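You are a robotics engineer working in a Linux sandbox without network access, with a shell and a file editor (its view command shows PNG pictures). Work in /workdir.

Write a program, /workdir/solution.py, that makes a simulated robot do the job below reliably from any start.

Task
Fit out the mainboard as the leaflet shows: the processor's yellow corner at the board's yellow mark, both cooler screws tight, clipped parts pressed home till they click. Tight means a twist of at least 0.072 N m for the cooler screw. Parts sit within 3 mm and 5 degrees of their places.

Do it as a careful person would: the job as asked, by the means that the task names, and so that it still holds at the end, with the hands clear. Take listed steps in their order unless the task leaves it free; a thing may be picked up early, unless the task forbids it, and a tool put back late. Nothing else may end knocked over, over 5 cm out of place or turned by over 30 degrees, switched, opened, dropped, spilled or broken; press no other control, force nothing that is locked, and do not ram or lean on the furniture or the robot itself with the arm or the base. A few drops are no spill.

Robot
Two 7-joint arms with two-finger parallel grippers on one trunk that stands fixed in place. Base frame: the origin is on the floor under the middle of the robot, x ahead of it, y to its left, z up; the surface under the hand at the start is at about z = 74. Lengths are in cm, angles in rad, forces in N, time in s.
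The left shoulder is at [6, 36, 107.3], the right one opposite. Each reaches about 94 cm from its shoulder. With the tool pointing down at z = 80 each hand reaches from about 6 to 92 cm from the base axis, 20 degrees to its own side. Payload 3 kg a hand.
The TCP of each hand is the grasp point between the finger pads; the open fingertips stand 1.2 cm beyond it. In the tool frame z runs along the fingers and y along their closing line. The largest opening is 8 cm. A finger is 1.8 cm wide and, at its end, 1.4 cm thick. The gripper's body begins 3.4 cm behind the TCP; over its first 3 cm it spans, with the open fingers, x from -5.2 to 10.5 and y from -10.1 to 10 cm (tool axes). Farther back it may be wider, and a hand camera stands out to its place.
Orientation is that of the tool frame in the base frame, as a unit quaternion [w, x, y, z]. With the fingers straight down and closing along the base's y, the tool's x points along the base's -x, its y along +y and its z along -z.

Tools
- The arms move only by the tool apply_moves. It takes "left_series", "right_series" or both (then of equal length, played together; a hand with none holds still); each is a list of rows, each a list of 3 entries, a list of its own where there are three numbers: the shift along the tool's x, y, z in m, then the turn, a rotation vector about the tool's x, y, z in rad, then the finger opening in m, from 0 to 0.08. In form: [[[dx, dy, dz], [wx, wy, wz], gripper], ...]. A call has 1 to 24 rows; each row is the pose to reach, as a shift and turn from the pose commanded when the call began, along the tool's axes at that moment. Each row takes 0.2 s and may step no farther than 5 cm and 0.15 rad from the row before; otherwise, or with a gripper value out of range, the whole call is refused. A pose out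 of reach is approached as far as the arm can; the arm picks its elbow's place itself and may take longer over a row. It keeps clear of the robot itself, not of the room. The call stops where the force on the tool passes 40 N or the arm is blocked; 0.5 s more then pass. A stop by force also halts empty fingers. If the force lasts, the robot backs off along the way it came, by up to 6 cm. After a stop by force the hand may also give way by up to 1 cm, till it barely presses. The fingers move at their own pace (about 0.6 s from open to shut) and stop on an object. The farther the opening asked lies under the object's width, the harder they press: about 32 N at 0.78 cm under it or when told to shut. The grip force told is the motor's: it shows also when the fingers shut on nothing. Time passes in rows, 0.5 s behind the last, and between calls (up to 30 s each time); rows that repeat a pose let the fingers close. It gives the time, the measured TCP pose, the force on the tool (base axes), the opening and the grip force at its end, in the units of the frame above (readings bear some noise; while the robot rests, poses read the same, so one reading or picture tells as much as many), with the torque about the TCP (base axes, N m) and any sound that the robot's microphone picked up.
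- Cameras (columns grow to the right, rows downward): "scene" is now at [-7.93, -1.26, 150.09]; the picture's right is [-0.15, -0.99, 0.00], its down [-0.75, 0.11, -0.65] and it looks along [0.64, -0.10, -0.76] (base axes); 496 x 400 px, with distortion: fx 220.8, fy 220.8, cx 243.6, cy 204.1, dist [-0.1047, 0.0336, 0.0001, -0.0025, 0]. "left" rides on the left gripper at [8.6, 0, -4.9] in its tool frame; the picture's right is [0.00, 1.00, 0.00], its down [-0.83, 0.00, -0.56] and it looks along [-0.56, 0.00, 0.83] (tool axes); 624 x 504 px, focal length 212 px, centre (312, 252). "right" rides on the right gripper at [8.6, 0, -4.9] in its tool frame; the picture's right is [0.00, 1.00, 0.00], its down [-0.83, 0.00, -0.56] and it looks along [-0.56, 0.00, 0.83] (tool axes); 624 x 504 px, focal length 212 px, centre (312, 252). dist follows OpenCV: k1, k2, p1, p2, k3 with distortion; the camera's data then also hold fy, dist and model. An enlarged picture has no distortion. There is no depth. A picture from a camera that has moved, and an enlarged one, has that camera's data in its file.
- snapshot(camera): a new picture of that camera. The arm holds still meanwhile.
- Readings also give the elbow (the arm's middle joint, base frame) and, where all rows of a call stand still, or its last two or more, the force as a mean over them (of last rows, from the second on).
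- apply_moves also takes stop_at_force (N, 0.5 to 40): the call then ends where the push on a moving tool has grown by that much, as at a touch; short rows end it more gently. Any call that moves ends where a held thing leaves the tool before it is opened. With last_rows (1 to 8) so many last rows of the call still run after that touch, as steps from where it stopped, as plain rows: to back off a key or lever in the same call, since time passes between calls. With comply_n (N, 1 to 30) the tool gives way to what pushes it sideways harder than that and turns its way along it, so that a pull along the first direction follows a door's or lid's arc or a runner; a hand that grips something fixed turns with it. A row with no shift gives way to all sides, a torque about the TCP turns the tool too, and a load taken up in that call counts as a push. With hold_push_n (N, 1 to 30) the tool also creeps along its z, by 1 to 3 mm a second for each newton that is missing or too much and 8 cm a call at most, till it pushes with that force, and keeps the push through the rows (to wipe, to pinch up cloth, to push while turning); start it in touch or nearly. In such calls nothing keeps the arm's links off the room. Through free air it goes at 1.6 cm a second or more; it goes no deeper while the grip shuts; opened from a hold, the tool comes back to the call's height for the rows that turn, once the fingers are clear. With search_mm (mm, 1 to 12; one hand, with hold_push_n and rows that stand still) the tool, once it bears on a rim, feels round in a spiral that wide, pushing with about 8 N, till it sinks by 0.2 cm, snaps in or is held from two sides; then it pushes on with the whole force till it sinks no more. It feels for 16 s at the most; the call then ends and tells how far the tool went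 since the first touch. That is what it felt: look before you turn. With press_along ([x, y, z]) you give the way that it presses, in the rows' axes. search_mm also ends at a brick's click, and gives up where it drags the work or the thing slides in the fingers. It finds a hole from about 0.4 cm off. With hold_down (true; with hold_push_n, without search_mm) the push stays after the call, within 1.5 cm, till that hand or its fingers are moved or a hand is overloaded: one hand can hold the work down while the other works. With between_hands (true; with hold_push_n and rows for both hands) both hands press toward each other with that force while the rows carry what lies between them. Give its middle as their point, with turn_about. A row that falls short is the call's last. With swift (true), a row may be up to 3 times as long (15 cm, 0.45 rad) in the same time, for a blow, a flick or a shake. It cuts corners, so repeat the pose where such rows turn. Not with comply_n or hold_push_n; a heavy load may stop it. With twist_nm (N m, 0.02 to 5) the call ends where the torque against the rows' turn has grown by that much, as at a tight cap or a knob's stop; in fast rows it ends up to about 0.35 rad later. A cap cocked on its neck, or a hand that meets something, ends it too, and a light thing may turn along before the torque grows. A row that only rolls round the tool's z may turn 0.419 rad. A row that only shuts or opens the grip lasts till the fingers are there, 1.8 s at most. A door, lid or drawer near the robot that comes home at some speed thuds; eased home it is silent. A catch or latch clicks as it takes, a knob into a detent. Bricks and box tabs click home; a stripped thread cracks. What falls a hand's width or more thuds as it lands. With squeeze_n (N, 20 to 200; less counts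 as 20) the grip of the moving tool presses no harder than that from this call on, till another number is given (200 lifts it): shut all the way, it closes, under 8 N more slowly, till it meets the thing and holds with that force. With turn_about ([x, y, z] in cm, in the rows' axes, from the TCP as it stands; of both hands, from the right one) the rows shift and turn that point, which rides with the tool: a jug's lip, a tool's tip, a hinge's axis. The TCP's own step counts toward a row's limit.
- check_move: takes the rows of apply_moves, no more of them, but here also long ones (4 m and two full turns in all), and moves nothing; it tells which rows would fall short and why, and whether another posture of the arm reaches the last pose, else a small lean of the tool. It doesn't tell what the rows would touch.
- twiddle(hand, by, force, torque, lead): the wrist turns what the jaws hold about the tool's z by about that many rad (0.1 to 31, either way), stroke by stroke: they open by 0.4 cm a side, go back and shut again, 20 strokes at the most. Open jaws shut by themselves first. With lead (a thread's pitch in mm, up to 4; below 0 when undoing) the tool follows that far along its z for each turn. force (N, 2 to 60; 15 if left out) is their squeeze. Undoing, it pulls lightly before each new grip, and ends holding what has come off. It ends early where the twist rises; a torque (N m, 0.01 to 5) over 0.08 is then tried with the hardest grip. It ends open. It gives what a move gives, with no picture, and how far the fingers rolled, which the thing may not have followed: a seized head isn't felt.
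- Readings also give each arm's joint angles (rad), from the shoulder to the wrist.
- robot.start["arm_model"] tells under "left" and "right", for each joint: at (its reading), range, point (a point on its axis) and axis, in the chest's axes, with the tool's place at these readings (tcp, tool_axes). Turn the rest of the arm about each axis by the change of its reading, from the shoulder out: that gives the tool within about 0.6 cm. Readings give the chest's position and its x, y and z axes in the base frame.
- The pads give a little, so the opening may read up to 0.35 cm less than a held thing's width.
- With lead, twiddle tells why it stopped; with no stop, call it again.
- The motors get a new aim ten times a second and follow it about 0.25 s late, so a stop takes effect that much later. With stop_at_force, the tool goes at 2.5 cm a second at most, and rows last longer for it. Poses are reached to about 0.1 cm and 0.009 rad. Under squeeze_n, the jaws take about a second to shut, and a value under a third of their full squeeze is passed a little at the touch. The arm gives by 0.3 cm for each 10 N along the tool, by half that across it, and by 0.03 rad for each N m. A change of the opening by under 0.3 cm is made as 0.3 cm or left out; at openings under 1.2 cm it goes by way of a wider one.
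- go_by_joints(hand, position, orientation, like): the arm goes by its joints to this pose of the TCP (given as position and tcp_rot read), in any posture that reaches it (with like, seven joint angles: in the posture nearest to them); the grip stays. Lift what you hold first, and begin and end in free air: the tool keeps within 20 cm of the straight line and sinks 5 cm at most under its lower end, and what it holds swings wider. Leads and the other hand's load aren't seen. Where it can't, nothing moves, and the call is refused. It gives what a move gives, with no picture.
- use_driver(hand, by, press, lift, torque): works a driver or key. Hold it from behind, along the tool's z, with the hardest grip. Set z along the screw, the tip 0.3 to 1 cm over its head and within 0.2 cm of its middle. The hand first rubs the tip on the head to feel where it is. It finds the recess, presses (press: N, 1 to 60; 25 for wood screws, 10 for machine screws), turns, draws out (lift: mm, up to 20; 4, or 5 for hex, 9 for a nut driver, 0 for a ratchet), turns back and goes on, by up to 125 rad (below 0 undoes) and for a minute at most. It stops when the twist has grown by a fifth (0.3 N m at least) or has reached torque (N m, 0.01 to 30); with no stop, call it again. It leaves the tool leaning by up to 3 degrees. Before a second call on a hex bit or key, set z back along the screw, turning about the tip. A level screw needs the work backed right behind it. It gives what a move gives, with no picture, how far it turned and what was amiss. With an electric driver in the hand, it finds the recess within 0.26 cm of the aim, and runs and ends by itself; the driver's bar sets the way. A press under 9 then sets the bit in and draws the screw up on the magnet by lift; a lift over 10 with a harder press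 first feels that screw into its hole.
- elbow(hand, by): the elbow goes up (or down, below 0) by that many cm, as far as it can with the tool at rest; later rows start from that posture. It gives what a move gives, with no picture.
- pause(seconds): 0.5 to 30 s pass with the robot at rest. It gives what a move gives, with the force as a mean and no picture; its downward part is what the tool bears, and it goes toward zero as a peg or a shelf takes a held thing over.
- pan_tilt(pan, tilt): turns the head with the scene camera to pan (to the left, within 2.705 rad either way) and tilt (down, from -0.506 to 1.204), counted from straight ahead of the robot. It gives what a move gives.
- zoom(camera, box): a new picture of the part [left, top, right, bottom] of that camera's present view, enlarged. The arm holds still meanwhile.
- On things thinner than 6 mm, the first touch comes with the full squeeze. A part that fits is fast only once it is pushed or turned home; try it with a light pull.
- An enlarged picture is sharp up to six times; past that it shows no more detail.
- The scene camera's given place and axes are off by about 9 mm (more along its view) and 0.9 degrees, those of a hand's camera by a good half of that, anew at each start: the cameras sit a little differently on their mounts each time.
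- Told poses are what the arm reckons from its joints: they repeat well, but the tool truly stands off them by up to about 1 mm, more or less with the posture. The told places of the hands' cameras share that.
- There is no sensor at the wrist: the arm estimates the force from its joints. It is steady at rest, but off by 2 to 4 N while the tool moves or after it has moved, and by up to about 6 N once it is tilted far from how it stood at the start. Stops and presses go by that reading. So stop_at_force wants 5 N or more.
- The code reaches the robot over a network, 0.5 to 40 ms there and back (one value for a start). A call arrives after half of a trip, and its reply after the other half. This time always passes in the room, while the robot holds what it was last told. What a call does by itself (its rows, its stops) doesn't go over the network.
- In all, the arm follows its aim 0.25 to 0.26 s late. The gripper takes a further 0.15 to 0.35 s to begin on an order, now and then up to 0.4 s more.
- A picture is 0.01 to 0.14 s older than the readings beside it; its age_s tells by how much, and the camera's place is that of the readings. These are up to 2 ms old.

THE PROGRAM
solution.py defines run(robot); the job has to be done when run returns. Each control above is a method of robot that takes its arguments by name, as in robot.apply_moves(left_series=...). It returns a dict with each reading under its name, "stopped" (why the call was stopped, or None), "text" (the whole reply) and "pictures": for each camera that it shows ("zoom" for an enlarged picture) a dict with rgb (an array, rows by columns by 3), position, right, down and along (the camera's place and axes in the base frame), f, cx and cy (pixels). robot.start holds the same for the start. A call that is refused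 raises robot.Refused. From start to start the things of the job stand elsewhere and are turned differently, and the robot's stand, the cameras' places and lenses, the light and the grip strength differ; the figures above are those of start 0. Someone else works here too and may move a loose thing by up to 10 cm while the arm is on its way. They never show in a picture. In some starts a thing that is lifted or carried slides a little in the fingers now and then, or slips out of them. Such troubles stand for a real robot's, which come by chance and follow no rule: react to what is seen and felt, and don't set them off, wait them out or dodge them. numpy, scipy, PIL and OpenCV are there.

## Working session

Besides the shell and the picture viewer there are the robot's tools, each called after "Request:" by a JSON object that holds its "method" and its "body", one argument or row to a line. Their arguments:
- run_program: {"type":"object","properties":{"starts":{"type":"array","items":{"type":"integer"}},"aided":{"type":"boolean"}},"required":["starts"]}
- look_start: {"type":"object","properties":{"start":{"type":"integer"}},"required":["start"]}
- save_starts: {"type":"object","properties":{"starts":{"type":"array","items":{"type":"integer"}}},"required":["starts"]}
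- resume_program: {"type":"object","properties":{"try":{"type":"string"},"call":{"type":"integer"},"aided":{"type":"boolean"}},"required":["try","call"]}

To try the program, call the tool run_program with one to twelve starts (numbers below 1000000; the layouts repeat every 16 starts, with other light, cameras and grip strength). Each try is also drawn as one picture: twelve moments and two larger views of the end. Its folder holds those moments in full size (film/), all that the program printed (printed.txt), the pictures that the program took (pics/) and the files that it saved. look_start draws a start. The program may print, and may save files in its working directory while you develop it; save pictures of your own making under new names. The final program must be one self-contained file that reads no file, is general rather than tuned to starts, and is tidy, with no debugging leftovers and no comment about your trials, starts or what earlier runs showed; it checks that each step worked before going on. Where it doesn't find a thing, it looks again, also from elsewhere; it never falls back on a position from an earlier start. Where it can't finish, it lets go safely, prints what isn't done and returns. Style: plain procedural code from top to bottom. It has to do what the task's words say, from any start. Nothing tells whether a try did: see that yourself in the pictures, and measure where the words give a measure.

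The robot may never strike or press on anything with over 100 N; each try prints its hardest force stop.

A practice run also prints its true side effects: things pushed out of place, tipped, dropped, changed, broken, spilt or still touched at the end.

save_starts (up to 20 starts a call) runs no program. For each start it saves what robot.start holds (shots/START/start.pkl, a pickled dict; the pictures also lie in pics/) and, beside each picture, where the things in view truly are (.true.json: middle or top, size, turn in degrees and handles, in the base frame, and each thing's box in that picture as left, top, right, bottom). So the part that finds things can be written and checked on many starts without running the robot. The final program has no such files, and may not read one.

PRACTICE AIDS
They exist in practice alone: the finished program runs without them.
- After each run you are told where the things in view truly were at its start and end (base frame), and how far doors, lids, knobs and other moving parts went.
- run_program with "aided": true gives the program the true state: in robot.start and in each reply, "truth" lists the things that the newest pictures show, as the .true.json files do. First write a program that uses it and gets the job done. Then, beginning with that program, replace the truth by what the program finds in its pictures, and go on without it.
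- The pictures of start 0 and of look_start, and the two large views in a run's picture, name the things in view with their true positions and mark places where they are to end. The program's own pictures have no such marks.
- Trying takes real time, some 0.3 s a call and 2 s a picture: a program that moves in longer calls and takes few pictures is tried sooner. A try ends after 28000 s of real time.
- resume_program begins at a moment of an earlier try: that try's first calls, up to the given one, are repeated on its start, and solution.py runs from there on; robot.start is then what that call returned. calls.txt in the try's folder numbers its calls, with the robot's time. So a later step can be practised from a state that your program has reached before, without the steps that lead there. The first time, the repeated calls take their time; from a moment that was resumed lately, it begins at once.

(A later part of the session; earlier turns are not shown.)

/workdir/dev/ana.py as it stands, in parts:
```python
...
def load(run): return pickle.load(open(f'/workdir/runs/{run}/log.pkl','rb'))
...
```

```bash
cd /workdir; ls -la . dev runs; cat dev/lib0.py
```

```text
.:
total 40
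drwxr-xr-x  7 agent agent 4096 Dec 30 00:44 .
drwxr-xr-x 22 root  root  4096 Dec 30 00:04 ..
drwxr-xr-x  2 agent agent 4096 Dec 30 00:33 dev
drwxr-xr-x  2 agent agent 4096 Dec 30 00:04 pics
drwxr-xr-x 11 agent agent 4096 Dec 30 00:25 runs
drwxr-xr-x 26 agent agent 4096 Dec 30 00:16 shots
-rw-r--r--  1 agent agent 4449 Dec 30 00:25 solution.py
drwxr-xr-x  3 agent agent 4096 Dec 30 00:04 start0

dev:
total 21268
drwxr-xr-x 2 agent agent     4096 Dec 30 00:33 .
drwxr-xr-x 7 agent agent     4096 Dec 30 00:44 ..
-rw-r--r-- 1 agent agent     2748 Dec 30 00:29 ana.py
-rw-r--r-- 1 agent agent     2760 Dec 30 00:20 ba.py
-rw-r--r-- 1 agent agent 21716734 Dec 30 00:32 ba0.pkl
-rw-r--r-- 1 agent agent     2135 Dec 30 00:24 ba2.py
-rw-r--r-- 1 agent agent     2762 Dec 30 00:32 ba3.py
-rw-r--r-- 1 agent agent      186 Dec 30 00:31 base.pkl
-rw-r--r-- 1 agent agent      918 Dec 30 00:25 e1.py
-rw-r--r-- 1 agent agent     3531 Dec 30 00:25 lib0.py
-rw-r--r-- 1 agent agent     1285 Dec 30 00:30 mboard.py
-rw-r--r-- 1 agent agent     2084 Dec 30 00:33 mcards.py
-rw-r--r-- 1 agent agent     5011 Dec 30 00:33 meas.py
-rw-r--r-- 1 agent agent      707 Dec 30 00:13 mont.py
-rw-r--r-- 1 agent agent     2396 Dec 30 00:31 mparts.py

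runs:
total 44
drwxr-xr-x 11 agent agent 4096 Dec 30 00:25 .
drwxr-xr-x  7 agent agent 4096 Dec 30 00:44 ..
drwxr-xr-x  3 agent agent 4096 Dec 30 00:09 002_start1
drwxr-xr-x  4 agent agent 4096 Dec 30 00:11 003_start0
drwxr-xr-x  4 agent agent 4096 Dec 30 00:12 004_start0
drwxr-xr-x  4 agent agent 4096 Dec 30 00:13 005_start0
drwxr-xr-x  4 agent agent 4096 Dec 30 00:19 007_start0
drwxr-xr-x  4 agent agent 4096 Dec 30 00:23 008_start0
drwxr-xr-x  4 agent agent 4096 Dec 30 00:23 008_start1
drwxr-xr-x  4 agent agent 4096 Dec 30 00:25 009_start10
drwxr-xr-x  4 agent agent 4096 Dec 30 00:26 009_start5
import numpy as np, cv2, pickle, json
from scipy.spatial.transform import Rotation as Rot
class S: pass
def qR(q): return Rot.from_quat([q[1],q[2],q[3],q[0]]).as_matrix()
def Rq(R):
    q=Rot.from_matrix(R).as_quat(); return [q[3],q[0],q[1],q[2]]
def Rz(a): return Rot.from_euler('z',a,degrees=True).as_matrix()
def Ry(a): return Rot.from_euler('y',a,degrees=True).as_matrix()
def Rx(a): return Rot.from_euler('x',a,degrees=True).as_matrix()
DOWN=np.diag([-1.,1,-1])
def init(robot):
    S.robot=robot; S.r=robot.start; S.cmd={}; S.grip={}
    for h in ('left','right'):
        S.cmd[h]=pose(h); S.grip[h]=S.r[h+'_grip_width']
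def pose(h): return np.array(S.r[h+'_position'],float), qR(S.r[h+'_tcp_rot'])
def keep(r):
    if 'left_position' in r: S.r=r
    return r
def rows_to(p0,R0,p,R,g,step=4.0,turn=0.14,nmin=1):
    d=R0.T@(np.asarray(p,float)-p0); w=Rot.from_matrix(R0.T@R).as_rotvec()
    n=max(nmin,int(np.ceil(max(np.linalg.norm(d)/step,np.linalg.norm(w)/turn))))
    return [[list(map(float,d*k/n/100)),list(map(float,w*k/n)),g/100] for k in range(1,n+1)]
def move(h,p=None,R=None,g=None,step=4.0,turn=0.14,nmin=1,**kw):
    if g is not None: S.grip[h]=g
    p0,R0=S.cmd[h]
    p=p0 if p is None else np.asarray(p,float); R=R0 if R is None else R
    while True:
        p0,R0=S.cmd[h]
        rows=rows_to(p0,R0,p,R,S.grip[h],step,turn,nmin)
        part=rows[:24]
        r=keep(S.robot.apply_moves(**{h+'_series':part},**kw))
        if r['stopped']:
            S.cmd[h]=pose(h); print('STOP',r['stopped']); return r
        S.cmd[h]=(p0+R0@np.array(part[-1][0])*100,R0@Rot.from_rotvec(part[-1][1]).as_matrix())
        pm,Rm=pose(h)
        if np.linalg.norm(pm-S.cmd[h][0])>0.4 or Rot.from_matrix(Rm.T@S.cmd[h][1]).magnitude()>0.02:
            print('SHORT',h,pm,S.cmd[h][0],r['text'][:300]); S.cmd[h]=(pm,Rm); return r
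        if len(rows)<=24: return r
def zoom(c,box): return S.robot.zoom(camera=c,box=[int(b) for b in box])['pictures']['zoom']
def snap(c):
    r=S.robot.snapshot(camera=c); return r['pictures'][c]
CAMP=np.array([8.6,0,-4.9]); CAMA=np.array([-0.563,0,0.8264])
def proj(c,P):
    d=np.asarray(P,float)-c['position']; z=d@c['along']
    return np.stack([c['cx']+c['f']*(d@c['right'])/z,c['cy']+c['f']*(d@c['down'])/z],-1)
def ray(c,uv):
    uv=np.asarray(uv,float)
    return c['along']+((uv[...,0:1]-c['cx'])*c['right']+(uv[...,1:2]-c['cy'])*c['down'])/c['f']
def onz(c,uv,z):
    d=ray(c,uv); return c['position']+d*((z-c['position'][2])/d[...,2:3])
def handcam(h):
    p,R=pose(h)
    return dict(position=p+R@CAMP,right=R@[0,1,0],down=R@[-0.8264,0,-0.563],along=R@CAMA,f=212.2,cx=312,cy=252)
def zoom_at(h,P,half):
    c=handcam(h); u,v=proj(c,P); s=half*c['f']/((np.asarray(P)-c['position'])@c['along'])
    s=min(s,250); sx=s*624/504
    u=np.clip(u,sx,624-sx); v=np.clip(v,s,504-s)
    return zoom(h,[u-sx,v-s,u+sx,v+s])
def truth(name,r=None):
    r=r or S.robot.start
    T=r['truth']; T=T['things'] if isinstance(T,dict) else T
    return [t for t in T if t['name']==name]
def yawR(a,tilt=0): return Rz(a)@Ry(tilt)@DOWN
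def view(h,T,a,hgt,back,half,tilt=0):
    R=yawR(a,tilt); cam=np.asarray(T,float)+Rz(a)@[-back,0,0]+[0,0,hgt]
    r=move(h,cam-R@CAMP,R)
    return zoom_at(h,T,half)
def goyaw(h,a0,a1):
    for a in np.linspace(a0,a1,int(abs(a1-a0)//100)+2)[1:]:
        move(h,None,yawR(a))
LOG=[]
def log(tag,h,c):
    LOG.append(dict(tag=tag,hand=h,cam=c,pose=pose(h),q=S.r[h+'_joint angles'],g=S.r[h+'_grip_width']))
def dump(name='log.pkl'): pickle.dump(LOG,open(name,'wb'))
```

```bash
cd /workdir; cat dev/ana.py; cat dev/meas.py; cat dev/ba3.py
```

```text
import pickle,numpy as np,cv2
exec(open('/workdir/dev/lib0.py').read())
def load(run): return pickle.load(open(f'/workdir/runs/{run}/log.pkl','rb'))
def mont(ims,cols,out='/tmp/a.png',sc=1,gam=0.7,labels=None):
    h=max(i.shape[0] for i in ims);w=max(i.shape[1] for i in ims)
    rows=(len(ims)+cols-1)//cols
    M=np.zeros((rows*h,cols*w,3),np.uint8)
    for i,im in enumerate(ims):
        im=(255*(np.clip(im,0,255)/255.)**gam).astype(np.uint8).copy()
        if im.ndim==2: im=np.dstack([im]*3)
        if labels: cv2.putText(im,str(labels[i]),(4,18),0,0.6,(255,255,0),2)
        M[(i//cols)*h:(i//cols)*h+im.shape[0],(i%cols)*w:(i%cols)*w+im.shape[1]]=im
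    if sc!=1: M=cv2.resize(M,None,fx=sc,fy=sc,interpolation=cv2.INTER_AREA)
    cv2.imwrite(out,M[...,::-1])
from scipy.spatial import cKDTree
from scipy.optimize import least_squares
def dots(c,z=75.,rad=0.075):
    im=c['rgb'].astype(np.float32)
    y=(im[...,0]+im[...,1])/2-im[...,2]
    dist=(z-c['position'][2])/ray(c,[312,252])[2]
    s=max(rad*c['f']/dist/1.3,0.9)
    g=cv2.GaussianBlur(y,(0,0),s)-cv2.GaussianBlur(y,(0,0),2.2*s)
    k=int(2*s)*2+1
    m=(g==cv2.dilate(g,np.ones((k,k))))&(g>4)
    v,u=np.nonzero(m); b=int(3*s)+2
    ok=(u>b)&(v>b)&(u<g.shape[1]-b)&(v<g.shape[0]-b);u=u[ok];v=v[ok]
    gx=(g[v,u+1]-g[v,u-1])/2;gy=(g[v+1,u]-g[v-1,u])/2
    xx=g[v,u+1]+g[v,u-1]-2*g[v,u];yy=g[v+1,u]+g[v-1,u]-2*g[v,u];xy=(g[v+1,u+1]+g[v-1,u-1]-g[v+1,u-1]-g[v-1,u+1])/4
    det=xx*yy-xy*xy; ok=det>0.16*(xx+yy)**2
    du=-(yy*gx-xy*gy)/np.where(ok,det,1);dv=-(xx*gy-xy*gx)/np.where(ok,det,1)
    return np.c_[u+du+0.5,v+dv+0.5][ok]
def camR(c): return np.c_[c['right'],c['down'],c['along']]
def corr(c,e):
    R=camR(c);U,_,V=np.linalg.svd(R);R=U@V
    d=dict(c);d['position']=c['position']+R@e[:3];R=R@Rot.from_rotvec(e[3:6]).as_matrix()
    d['right'],d['down'],d['along']=R.T
    if len(e)>6: d['f']=c['f']*(1+e[6])
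    return d
def R2(a): a=np.radians(a);return np.array([[np.cos(a),-np.sin(a)],[np.sin(a),np.cos(a)]])
def ortho(c,c0,yaw,z,x0,x1,y0,y1,ppc):
    xs=np.arange(x0,x1,1/ppc)+.5/ppc;ys=np.arange(y1,y0,-1/ppc)-.5/ppc
    X,Y=np.meshgrid(xs,ys);P=np.stack([X,Y],-1)@R2(yaw).T+c0[:2]
    uv=proj(c,np.dstack([P,np.full(X.shape,z)])).astype(np.float32)-.5
    return cv2.remap(c['rgb'],uv[...,0],uv[...,1],cv2.INTER_CUBIC)
def grid(im,x0,x1,y0,y1,ppc,st=1):
    im=np.ascontiguousarray(im)
    for x in np.arange(np.ceil(x0/st)*st,x1,st):
        for y in np.arange(np.ceil(y0/st)*st,y1,st):
            cv2.circle(im,(int((x-x0)*ppc),int((y1-y)*ppc)),1,(0,255,255),-1)
        cv2.putText(im,'%g'%x,(int((x-x0)*ppc)-6,12),0,.4,(0,255,255))
    for y in np.arange(np.ceil(y0/st)*st,y1,st): cv2.putText(im,'%g'%y,(0,int((y1-y)*ppc)+4),0,.4,(0,255,255))
    return im
exec(open('/workdir/dev/ana.py').read())
np.set_printoptions(precision=3,suppress=True,linewidth=170)
def bx(cx,cy,lx,ly,z0,z1,trim=0): return [cx-lx/2,cy-ly/2,z0,cx+lx/2,cy+ly/2,z1,trim]
def samples(model,counts=None,step=0.15):
    B,Cc=model;P=[];T=[];N1=[];N2=[];cn=[];I=np.eye(3);k=0
    for b in B:
        lo=np.array(b[:3]);hi=np.array(b[3:6]);tr=b[6] if len(b)>6 else 0
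        for a in range(3):
            if tr and a==2: continue
            i,j=(a+1)%3,(a+2)%3;L=hi[a]-lo[a]-2*tr
            n=counts[k] if counts else int(L/step);k+=1;cn.append(n)
            if n==0: continue
            for si in (-1,1):
                for sj in (-1,1):
                    p=np.zeros((n,3));p[:,a]=lo[a]+tr+L*(np.arange(n)+.5)/n;p[:,i]=hi[i] if si>0 else lo[i];p[:,j]=hi[j] if sj>0 else lo[j]
                    P.append(p);T.append(np.tile(I[a],(n,1)));N1.append(np.tile(si*I[i],(n,1)));N2.append(np.tile(sj*I[j],(n,1)))
    for x,y,z,r in Cc:
        t=np.arange(24)*np.pi/12;d=np.c_[np.cos(t),np.sin(t),0*t]
        P.append([x,y,z]+r*d);T.append(np.cross([0,0,1],d));N1.append(np.tile(I[2],(24,1)));N2.append(np.tile(I[2],(24,1)))
    return [np.vstack(a) for a in (P,T,N1,N2)],cn
def inside(P,B):
    B=np.array([b[:6] for b in B]);return ((P[:,None]>B[:,:3])&(P[:,None]<B[:,3:])).all(-1).any(1)
def hidden(P,e,B):
    B=np.array([b[:6] for b in B]);d=(e-P)[:,None];d=np.where(abs(d)<1e-9,1e-9,d)
    a=(B[:,:3]-P[:,None])/d;b=(B[:,3:]-P[:,None])/d
    t0=np.minimum(a,b).max(-1);t1=np.maximum(a,b).min(-1);return ((t0<t1)&(t1>0)&(t0<1)).any(1)
def edge(im,uv,n,r):
    s=np.arange(-r-1,r+1.01,.5,dtype=np.float32);t=n[:,::-1]*[1,-1];pr=0
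    for o in (-1.5,0,1.5):
        q=(uv[:,None]+o*t[:,None]+s[None,:,None]*n[:,None]-.5).astype(np.float32);pr=pr+cv2.remap(im,q[...,0],q[...,1],cv2.INTER_LINEAR,borderMode=cv2.BORDER_REPLICATE)
    g=np.linalg.norm(pr[:,2:]-pr[:,:-2],axis=-1)/3;s=s[1:-1]
    pk=(g[:,1:-1]>=g[:,:-2])&(g[:,1:-1]>g[:,2:]);sc=np.sqrt(g[:,1:-1])*pk*np.exp(-.5*(s[1:-1]/(.6*r))**2)
    k=sc.argmax(1)+1;i=np.arange(len(k));a,b,c=g[i,k-1],g[i,k],g[i,k+1]
    return s[k]+.25*(a-c)/np.minimum(a-2*b+c,-1e-6),b*pk[i,k-1]
def place(p):
    return Rz(p['yaw'])@Ry(p.get('ry',0))@Rx(p.get('rx',0)),np.array([p['X'],p['Y'],p['Z']])
def fit(fn,p,free,cams,rs=(12,8,5,4,3,2.5),step=0.15,viewsd=0.03,show=None,gmin=2.5):
    p=dict(dict(rx=0,ry=0),**p);_,cn=samples(fn(p),step=step);ims=[cv2.GaussianBlur(c['rgb'].astype(np.float32),(0,0),.8) for c in cams]
    x=np.r_[[p[k] for k in free],np.zeros(3*len(cams))];nf=len(free)
    def world(x):
        q=dict(p);q.update(zip(free,x));m=fn(q);Sm,_=samples(m,cn);R,t=place(q);return Sm,R,t,m,q
    for r in rs:
        (P,T,N1,N2),R,t,m,q=world(x);O=[];e=.01
        conv=~(inside(P+e*(N1-N2+.01*N1),m[0])|inside(P+e*(N2-N1+.01*N2),m[0])|inside(P+e*(N1+N2),m[0]))|((N1==N2).all(1))
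        for k,c in enumerate(cams):
            o=x[nf+3*k:nf+3*k+3];eye=R.T@(c['position']-t-o)
            ok=conv&~hidden(P+e*(N1+N2),eye,m[0]);W=P@R.T+t+o;uv=proj(c,W)
            tt=proj(c,W+.01*T@R.T)-uv;tt/=np.linalg.norm(tt,axis=1,keepdims=True);n=tt[:,::-1]*[1,-1]
            ok&=(uv>4).all(1)&(uv<[620,500]).all(1)&(W[:,2]>73.97);i=np.nonzero(ok)[0]
            if len(i)==0: O.append((i,uv[i],n[i],np.zeros(0)));continue
            d,g=edge(ims[k],uv[i],n[i],r);gd=g>gmin;i=i[gd];O.append((i,uv[i]+d[gd,None]*n[i],n[i],np.minimum(g[gd]/10,1)))
        x0=x.copy()
        def res(x):
            (P,_,_,_),R,t,_,_=world(x);W=P@R.T+t
            return np.concatenate([((proj(c,W[i]+x[nf+3*k:nf+3*k+3])-u)*n).sum(1)*w for k,(c,(i,u,n,w)) in enumerate(zip(cams,O))])
        r0=res(x);J=np.array([(res(x+1e-3*d)-r0)/1e-3 for d in np.eye(len(x))]).T;dx=np.zeros(len(x))
        pw=np.r_[np.full(nf,20.),np.full(3*len(cams),25/viewsd**2)];tg=np.r_[np.zeros(nf),-x[nf:]]
        for it in range(10):
            w=1/(1+((r0+J@dx)/(r/5))**2);dx=np.linalg.solve(J.T@(J*w[:,None])+np.diag(pw),-J.T@(w*r0)+pw*tg)
        x=x+dx
    (P,_,_,_),R,t,m,q=world(x);print({k:round(float(q[k]),3) for k in free},'med',np.median(abs(res(x))).round(2),'off',abs(x[nf:]).max().round(3))
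    if show is not None:
        for k,c in enumerate(cams):
            im=cv2.resize(c['rgb'],None,fx=1,fy=1)
            for u in proj(c,P[O[k][0]]@R.T+t+x[nf+3*k:nf+3*k+3]): cv2.circle(im,(int(u[0]),int(u[1])),1,(255,0,255),-1)
            show.append(im)
    return q
b0=pickle.load(open('/workdir/dev/ba0.pkl','rb'));L7=load('007_start0')
def cal(l): return corr(l['cam'],b0['x'][:6] if l['hand']=='left' else b0['x'][7:13])
def views(tag): return [cal(l) for l in L7 if l['tag']==tag]
def orthoP(c,t,R,ax,ay,off,x0,x1,y0,y1,ppc):
    xs=np.arange(x0,x1,1/ppc)+.5/ppc;ys=np.arange(y1,y0,-1/ppc)-.5/ppc
    X,Y=np.meshgrid(xs,ys);P=np.zeros(X.shape+(3,));P[...,ax]=X;P[...,ay]=Y;P[...,3-ax-ay]=off
    uv=proj(c,P@R.T+t).astype(np.float32)-.5
    im=cv2.remap(c['rgb'],uv[...,0],uv[...,1],cv2.INTER_CUBIC)
    return grid((255*(im/255)**.7).astype(np.uint8),x0,x1,y0,y1,ppc)
exec(open('/workdir/dev/ana.py').read())
L=load('007_start0')
V=[l for l in L if l['tag'].startswith('board')]
D=[dots(l['cam']) for l in V]
print([len(d) for d in D])
XY=[onz(l['cam'],d,75)[:,:2] for l,d in zip(V,D)]
def align(P,ref):
    t=cKDTree(ref);best=None
    for sc in np.arange(0.95,1.051,0.01):
      for a in np.radians([-1,0,1]):
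        c=P.mean(0);M=sc*np.array([[np.cos(a),-np.sin(a)],[np.sin(a),np.cos(a)]]);Q=(P-c)@M.T+c
        d=(ref[None]-Q[:,None]).reshape(-1,2);d=d[(abs(d)<2).all(1)]
        H,xe,ye=np.histogram2d(d[:,0],d[:,1],bins=80,range=[[-2,2],[-2,2]]);H=cv2.GaussianBlur(H,(0,0),1.2)
        i,j=np.unravel_index(H.argmax(),H.shape)
        if best is None or H.max()>best[0]: best=(H.max(),Q+[xe[i]+.025,ye[j]+.025])
    Q=best[1]
    for thr in (0.2,0.15,0.1,0.08):
        dd,ii=t.query(Q);ok=dd<thr
        Hm,_=cv2.findHomography(P[ok],ref[ii[ok]],0);Q=cv2.perspectiveTransform(P[None],Hm)[0]
    dd,ii=t.query(Q);return Q,ii,dd<0.08
ref=XY[5].copy()
obs=[]
for k in [5,0,10,15]+[i for i in range(len(V)) if i not in (5,0,10,15)]:
    Q,ii,ok=align(XY[k],ref)
    print(k,ok.sum(),len(ok),end=' | ')
    dd,_=cKDTree(ref).query(Q)
    for j in range(len(Q)):
        if ok[j]: obs.append((k,ii[j],*D[k][j]))
        elif dd[j]>0.15: obs.append((k,len(ref),*D[k][j])); ref=np.vstack([ref,Q[j]])
obs=np.array(obs);cnt=np.bincount(obs[:,1].astype(int));good=np.nonzero(cnt>=5)[0];mp=-np.ones(len(cnt),int);mp[good]=range(len(good))
obs=obs[mp[obs[:,1].astype(int)]>=0];vi=obs[:,0].astype(int);pi=mp[obs[:,1].astype(int)];uv=obs[:,2:]
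print('\n',len(good),len(obs))
nv=len(V)
def cams(x):
    out=[]
    for k,l in enumerate(V):
        e=x[0:7] if l['hand']=='left' else x[7:14]
        c=corr(l['cam'],e); c=corr(c,x[15+6*k:21+6*k]); out.append(c)
    return out
def res(x,full=False):
    C=cams(x);P=np.zeros((len(obs),2));w=np.zeros(len(obs))
    for k in range(nv):
        m=vi==k;X=onz(C[k],uv[m],x[14]);P[m]=X[:,:2];w[m]=C[k]['f']/np.linalg.norm(X-C[k]['position'],axis=1)
    M=np.c_[np.bincount(pi,P[:,0]*w*w),np.bincount(pi,P[:,1]*w*w)]/np.bincount(pi,w*w)[:,None]
    r=(P-M[pi])*w[:,None]
    if full: return r,M,P
    pr=(x[15:].reshape(-1,6)/[.03,.03,.03,.001,.001,.001]).ravel()*0.3
    return np.r_[r.ravel(),pr,x[13]*3000,x[6]*3000,(x[14]-75.6)*1000]
x=np.zeros(15+6*nv);x[14]=75
s=least_squares(res,x,loss='soft_l1',f_scale=0.5,x_scale='jac');x=s.x
np.set_printoptions(precision=4,suppress=True,linewidth=150)
r,M,P=res(x,True);print('rms px',np.median(np.linalg.norm(r,axis=1)),x[:7],x[7:14],x[14]);
e=np.linalg.norm(P-M[pi],axis=1);med=np.array([np.median(e[pi==i]) for i in range(len(M))])
print(np.sort(med)[::10])
pickle.dump(dict(x=x,M=M,med=med,cnt=np.bincount(pi),cams=cams(x)),open('ba0.pkl','wb'))
```

View /workdir/start0/pics/000_scene.png

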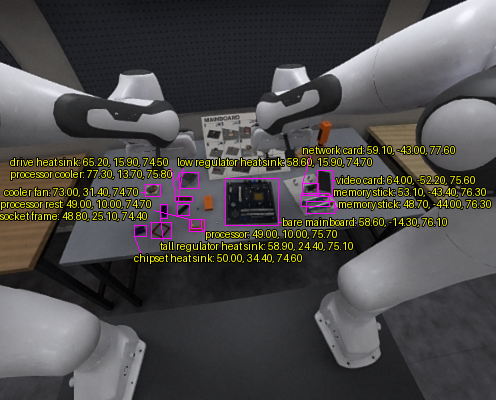

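```bash
cd /workdir; ls shots/0 shots/0/pics; cat shots/0/pics/000_scene.true.json | head -c 2500; echo; python3 -c "
import pickle
s=pickle.load(open('shots/0/start.pkl','rb'))
print(s.keys()); print(s['arm_model']); print(s['text'])
"
```

```text
shots/0:
pics
start.pkl

shots/0/pics:
000_left.json
000_left.png
000_left.true.json
000_right.json
000_right.png
000_right.true.json
000_scene.json
000_scene.png
000_scene.true.json
{"time_s": 0.0, "things": [{"name": "bare mainboard", "centre": [58.6, -14.3, 76.1], "size": [25.2, 22.2, 4.2], "yaw": 173.0, "tilt": 0, "foot_top_z": [74.0, 78.2], "box": [225, 178, 278, 225]}, {"name": "processor", "centre": [49.0, 10.0, 75.7], "size": [3.8, 3.8, 0.5], "yaw": -98.0, "tilt": 0, "foot_top_z": [75.5, 75.9], "box": [191, 219, 201, 228]}, {"name": "socket frame", "centre": [48.8, 25.1, 74.4], "size": [5.8, 5.8, 0.7], "yaw": 145.0, "tilt": 0, "foot_top_z": [74.0, 74.7], "box": [151, 222, 171, 238]}, {"name": "processor cooler", "centre": [77.3, 13.7, 75.8], "size": [10.8, 5.8, 3.6], "yaw": 142.0, "tilt": 0, "foot_top_z": [74.0, 77.6], "box": [179, 172, 198, 188]}, {"name": "tall regulator heat sink", "centre": [58.9, 24.4, 75.1], "size": [2.2, 6.4, 2.2], "yaw": 93.0, "tilt": 0, "foot_top_z": [74.0, 76.2], "box": [160, 204, 167, 218]}, {"name": "low regulator heat sink", "centre": [58.6, 15.9, 74.7], "size": [6.6, 1.6, 1.5], "yaw": 134.0, "tilt": 0, "foot_top_z": [74.0, 75.5], "box": [177, 204, 189, 215]}, {"name": "chipset heat sink", "centre": [50.0, 34.4, 74.6], "size": [4.4, 3.6, 1.2], "yaw": -69.0, "tilt": 0, "foot_top_z": [74.0, 75.2], "box": [134, 225, 146, 236]}, {"name": "drive heat sink", "centre": [65.2, 15.9, 74.5], "size": [7.8, 2.2, 1.0], "yaw": -102.0, "tilt": 0, "foot_top_z": [74.0, 75.0], "box": [175, 196, 192, 201]},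 {"name": "cooler screw", "centre": [58.1, 9.4, 74.4], "size": [0.9, 0.9, 1.4], "yaw": 166.0, "tilt": 75, "foot_top_z": [73.7, 75.0]}, {"name": "cooler screw", "centre": [48.7, 1.4, 74.4], "size": [0.9, 0.9, 1.4], "yaw": -116.0, "tilt": 75, "foot_top_z": [73.7, 75.0]}, {"name": "cooler fan", "centre": [73.0, 31.4, 74.7], "size": [6.0, 6.0, 1.5], "yaw": 85.0, "tilt": 0, "foot_top_z": [74.0, 75.5], "box": [145, 184, 160, 196]}, {"name": "memory stick", "centre": [48.7, -44.0, 76.3], "size": [0.7, 13.3, 3.5], "yaw": -171.0, "tilt": 1, "foot_top_z": [74.6, 78.1], "box": [306, 201, 334, 213]}, {"name": "memory stick", "centre": [53.1, -43.4, 76.3], "size": [0.7, 13.3, 3.5], "yaw": -171.0, "tilt": 1, "foot_top_z": [74.6, 78.1], "box": [301, 193, 329, 206]}, {"name": "video card", "centre": [64.0, -52.2, 75.6], "size": [15.2, 2.1, 6.8], "yaw": -22.0, "tilt": 94, "foot_top_z": [74.0, 77.2], "box": [317, 170, 332, 196]}, {"name": "network card", "centre": [59.1, -43.0, 77.6], "size": [7.2, 1.4, 6.0], "yaw": -81.0, "tilt": 1, "foot_top_z": [74.6, 80.6], "box": [302, 183, 318, 195]}, {"name": "processor rest", "centre": [49.0
dict_keys(['stopped', 'text', 'time_s', 'left_position', 'left_tcp_rot', 'left_force', 'left_wrist_torque', 'left_grip_width', 'left_gripper_force', 'left_joint angles', 'left_elbow', 'right_position', 'right_tcp_rot', 'right_force', 'right_wrist_torque', 'right_grip_width', 'right_gripper_force', 'right_joint angles', 'right_elbow', 'chest position', 'chest axes', 'head pan, tilt', 'pictures', 'arm_model'])
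{'left': {'at': [0.36285, -0.12322, 0.08447, 2.25863, 0.01239, 1.00618, 0.44052], 'range': [[-2.86234, 2.86234], [-1.72788, 1.72788], [-2.86234, 2.86234], [0.10472, 3.03687], [-2.86234, 2.86234], [-0.57596, 3.12414], [-3.64774, 2.07694]], 'point': [[6.0, 36.0, 0.0], [6.0, 36.0, 0.0], [2.37, 37.38, 31.36], [9.75, 33.83, 32.37], [43.04, 18.04, 18.78], [43.04, 18.04, 18.78], [51.0, 14.29, 8.08]], 'axis': [[0.0, 0.0, -1.0], [0.3549, 0.9349, 0.0], [0.115, -0.0436, -0.9924], [0.432, 0.9018, 0.0104], [-0.7641, 0.3599, 0.5353], [0.426, 0.9047, -0.0001], [0.0003, -0.0001, 1.0]], 'slides': [False, False, False, False, False, False, False], 'tcp': [51.0, 14.29, -1.92], 'tool_axes': [[-1.0, -0.0004, 0.0003], [-0.0004, 1.0, 0.0001], [-0.0003, 0.0001, -1.0]]}, 'right': {'at': [0.16476, -0.13596, 0.09407, 2.3178, 0.01553, 0.95906, 0.24819], 'range': [[-2.86234, 2.86234], [-1.72788, 1.72788], [-2.86234, 2.86234], [0.10472, 3.03687], [-2.86234, 2.86234], [-0.57596, 3.12414], [-3.64774, 2.07694]], 'point': [[6.0, -36.0, 0.0], [6.0, -36.0, 0.0], [1.78, -36.7, 31.31], [9.68, -34.6, 32.42], [44.71, -25.56, 17.13], [44.71, -25.56, 17.13], [53.24, -23.4, 6.43]], 'axis': [[0.0, 0.0, 1.0], [-0.1639, 0.9865, 0.0], [-0.1337, -0.0222, 0.9908], [-0.255, 0.9668, -0.0127], [0.7935, 0.2018, -0.5741], [-0.2464, 0.9692, 0.0], [0.0002, 0.0, -1.0]], 'slides': [False, False, False, False, False, False, False], 'tcp': [53.24, -23.39, -3.57], 'tool_axes': [[-1.0, -0.0009, -0.0002], [-0.0009, 1.0, 0.0], [0.0002, 0.0, -1.0]]}}
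time_s: 0.0
left_position: [50.99, 14.3, 105.36]
left_tcp_rot: [0.0, 0.0, 1.0, 0.0]
left_force: [0.0, -0.1, 0.0]
left_wrist_torque: [-0.02, 0.01, 0.01]
left_grip_width: 8.0
left_gripper_force: 0.1
left_joint angles: [0.363, -0.124, 0.084, 2.258, 0.012, 1.005, 0.44]
left_elbow: [9.71, 33.8, 139.69]
right_position: [53.24, -23.39, 103.72]
right_tcp_rot: [0.0, 0.0, 1.0, 0.0]
right_force: [-0.1, 0.0, 0.1]
right_wrist_torque: [0.0, -0.01, 0.0]
right_grip_width: 8.0
right_gripper_force: 0.2
right_joint angles: [0.164, -0.136, 0.094, 2.318, 0.016, 0.958, 0.248]
right_elbow: [9.69, -34.6, 139.69]
chest position: [0.01, 0.01, 107.31]
chest axes: [[1.0, 0.0, 0.0], [0.0, 1.0, 0.0], [0.0, 0.0, 1.0]]
head pan, tilt: [-0.148, 0.867]
```

```bash
cd /workdir; cat > dev/truthtab.py <<'E'
import json,glob
def T(s):
    d={}
    for f in sorted(glob.glob(f'/workdir/shots/{s}/pics/*.true.json')):
        j=json.load(open(f)); j=j['things'] if isinstance(j,dict) else j
        for t in j:
            k=(t['name'],tuple(t.get('centre',t.get('top',[0]))))
            d[k]=t
    return list(d.values())
if __name__=='__main__':
  for s in range(16):
    print(s,'; '.join('%s %s y%.0f%s'%(t['name'].replace('regulator heat sink','').replace('heat sink','').replace('processor','p')[:10],','.join('%.0f'%v for v in t['centre'][:2]),t.get('yaw',0),(' t%.0f'%t['tilt'] if t.get('tilt',0)>3 else '')) for t in sorted(T(s),key=lambda t:t['name']) if 'centre' in t))
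E
python3 dev/truthtab.py
```

```text
0 bare mainb 59,-14 y173; chipset  50,34 y-69; cooler fan 73,31 y85; cooler scr 58,9 y166 t75; cooler scr 49,1 y-116 t75; drive  65,16 y-102; low  59,16 y134; memory sti 49,-44 y-171; memory sti 53,-43 y-171; network ca 59,-43 y-81; p 49,10 y-98; p cooler 77,14 y142; p rest 49,10 y-98; socket fra 49,25 y145; tall  59,24 y93; video card 64,-52 y-22 t94
1 bare mainb 59,-0 y86; card holde 57,-25 y-90; chipset  67,46 y-90; cooler fan 78,22 y-105; drive  45,29 y-134; low  54,29 y-72; memory sti 47,-24 y-180; memory sti 51,-24 y-180; network ca 57,-24 y-90; p 47,19 y-103; p cooler 69,34 y-98; p rest 47,19 y-103; screw bloc 60,20 y0; socket fra 51,42 y-92; tall  55,52 y-6; video card 72,-22 y-142 t88
2 bare mainb 52,-10 y-90; chipset  71,26 y-65; cooler fan 37,23 y34; cooler scr 38,4 y-114 t75; cooler scr 53,15 y-102 t75; cross scre 68,-46 y-52; drive  46,36 y36; low  67,0 y-76; memory sti 36,-40 y-164; memory sti 40,-39 y-164; network ca 46,-38 y-73; p 38,11 y-90; p cooler 60,18 y-87; socket fra 35,-2 y-53; tall  46,17 y-160; video card 62,-28 y-14 t89
3 bare mainb 52,-14 y1; card holde 53,-44 y-76; chipset  40,21 y83; cooler fan 89,15 y-86; cooler scr 61,12 y6 t75; cooler scr 44,1 y-96 t75; drive  73,-15 y-84; low  67,23 y-32; memory sti 42,-45 y-166; memory sti 46,-44 y-166; network ca 52,-43 y-76; p 42,8 y-100; p cooler 72,8 y-72; socket fra 53,18 y-77; tall  48,36 y63; video card 67,-35 y-37 t88
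4 bare mainb 47,-16 y-89; card holde 51,-44 y-70; chipset  53,15 y-95; cooler fan 76,23 y14; drive  53,26 y32; low  64,-12 y-1; memory sti 41,-47 y-160; memory sti 45,-45 y-160; network ca 51,-44 y-70; p 45,3 y-87; p cooler 72,12 y102; p rest 45,3 y-87; screw bloc 55,4 y0; socket fra 42,15 y-63; tall  62,23 y-126; video card 68,-22 y88 t90
5 bare mainb 56,-10 y4; chipset  56,40 y-96; cooler fan 57,30 y-37; cooler scr 54,6 y-71; cooler scr 56,16 y82 t75; cross scre 80,-43 y-85; drive  73,34 y76; low  77,-5 y18; memory sti 48,-35 y165; memory sti 52,-36 y165; network ca 58,-38 y-105; p 45,7 y-81; p cooler 74,11 y-107; socket fra 45,21 y-138; tall  54,20 y-86; video card 61,-43 y76 t53
6 bare mainb 51,-10 y-94; chipset  39,10 y8; cooler fan 47,36 y-27; cooler scr 66,4 y71 t75; cooler scr 58,15 y-132 t75; cross scre 72,-42 y-95; drive  57,26 y141; low  47,26 y-44; memory sti 41,-40 y-177; memory sti 46,-39 y-177; network ca 52,-40 y-87; p 48,18 y-83; p cooler 72,20 y-75; socket fra 32,23 y77; tall  63,10 y61; video card 57,-48 y-20 t96
7 bare mainb 42,-12 y177; chipset  41,23 y-62; cooler fan 68,28 y-128; cooler scr 57,11 y92 t75; cooler scr 50,14 y-48 t75; drive  62,-3 y133; low  66,-21 y59; memory sti 35,-44 y-179; memory sti 39,-44 y-179; network ca 45,-44 y-89; p 36,5 y-94; p cooler 70,17 y-8; screw bloc 50,4 y0; socket fra 36,14 y-88; tall  48,32 y-64; video card 61,-35 y52 t93
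8 bare mainb 66,-1 y0; chipset  48,38 y-99; cooler fan 74,36 y27; cooler scr 51,12 y71 t75; cross scre 76,-43 y-96; drive  43,30 y93; low  84,26 y54; memory sti 46,-29 y177; memory sti 51,-29 y177; network ca 56,-30 y-93; p 50,20 y-114; p cooler 69,21 y-177; p rest 50,20 y-114; socket fra 63,38 y-15; tall  55,35 y25; video card 72,-18 y150 t87
9 bare mainb 73,-1 y-90; card holde 73,-29 y-104; chipset  65,42 y45; cooler fan 93,37 y-149; drive  57,9 y132; low  78,52 y176; memory sti 63,-26 y166; memory sti 68,-27 y166; network ca 73,-29 y-104; p 62,27 y-78; p cooler 82,40 y-87; p rest 62,27 y-78; screw bloc 70,20 y0; socket fra 56,-11 y-61; tall  57,17 y-136; video card 76,-39 y152 t90
10 bare mainb 53,-14 y6; chipset  70,30 y-73; cooler fan 53,27 y-135; cooler scr 52,11 y122 t75; cooler scr 70,-0 y39 t75; cross scre 74,-50 y-101; drive  65,5 y-104; low  31,5 y120; memory sti 35,-42 y-177; memory sti 39,-42 y-177; network ca 45,-42 y-87; p 41,6 y-101; p cooler 67,19 y0; socket fra 42,20 y-64; tall  57,37 y-135; video card 51,-48 y-179 t26
11 bare mainb 67,-3 y-175; chipset  56,39 y-66; cooler fan 84,44 y100; cooler scr 65,21 y4 t75; drive  70,40 y55; low  86,36 y162; memory sti 62,-31 y177; memory sti 66,-31 y177; network ca 72,-32 y-93; p 58,16 y-57; p cooler 91,27 y-155; p rest 58,16 y-57; screw bloc 70,14 y0; socket fra 79,28 y-153; tall  54,26 y36; video card 72,-19 y1 t90
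12 bare mainb 60,-15 y-94; chipset  48,37 y-32; cooler fan 78,32 y108; cooler scr 79,-7 y146 t75; cooler scr 48,0 y-54 t75; drive  44,-11 y54; low  57,31 y-69; memory sti 47,-39 y180; memory sti 51,-39 y180; network ca 57,-40 y-90; p 49,9 y-61; p cooler 69,19 y119; screw bloc 60,4 y0; socket fra 51,21 y-131; tall  84,13 y-67; video card 71,-34 y72 t96
13 bare mainb 64,-10 y5; chipset  53,21 y-47; cooler fan 55,37 y28; cooler scr 58,16 y84 t75; cooler scr 62,18 y105 t75; drive  67,18 y-93; low  79,33 y159; memory sti 50,-36 y-178; memory sti 54,-35 y-178; network ca 60,-36 y-88; p 56,9 y-89; p cooler 80,16 y21; screw bloc 65,10 y0; socket fra 68,40 y-68; tall  60,24 y-8; video card 75,-32 y51 t93
14 bare mainb 64,-3 y-88; chipset  67,23 y177; cooler fan 75,39 y40; cooler scr 57,21 y-78 t75; drive  64,41 y114; low  85,43 y9; memory sti 53,-33 y-167; memory sti 57,-32 y-167; network ca 63,-31 y-77; p 54,15 y-89; p cooler 90,26 y73; p rest 54,15 y-89; screw bloc 65,14 y0; socket fra 49,27 y57; tall  49,46 y150; video card 71,-30 y-77
15 bare mainb 57,-15 y85; card holde 68,-44 y-89; chipset  69,36 y-23; cooler fan 77,22 y174; cooler scr 71,14 y-138 t75; cooler scr 72,-3 y176 t75; drive  61,13 y68; low  54,20 y-112; memory sti 57,-43 y-179; memory sti 62,-43 y-179; network ca 68,-43 y-89; p 54,4 y-90; p cooler 79,5 y65; socket fra 86,21 y-78; tall  60,29 y-49; video card 79,-20 y109 t90
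```

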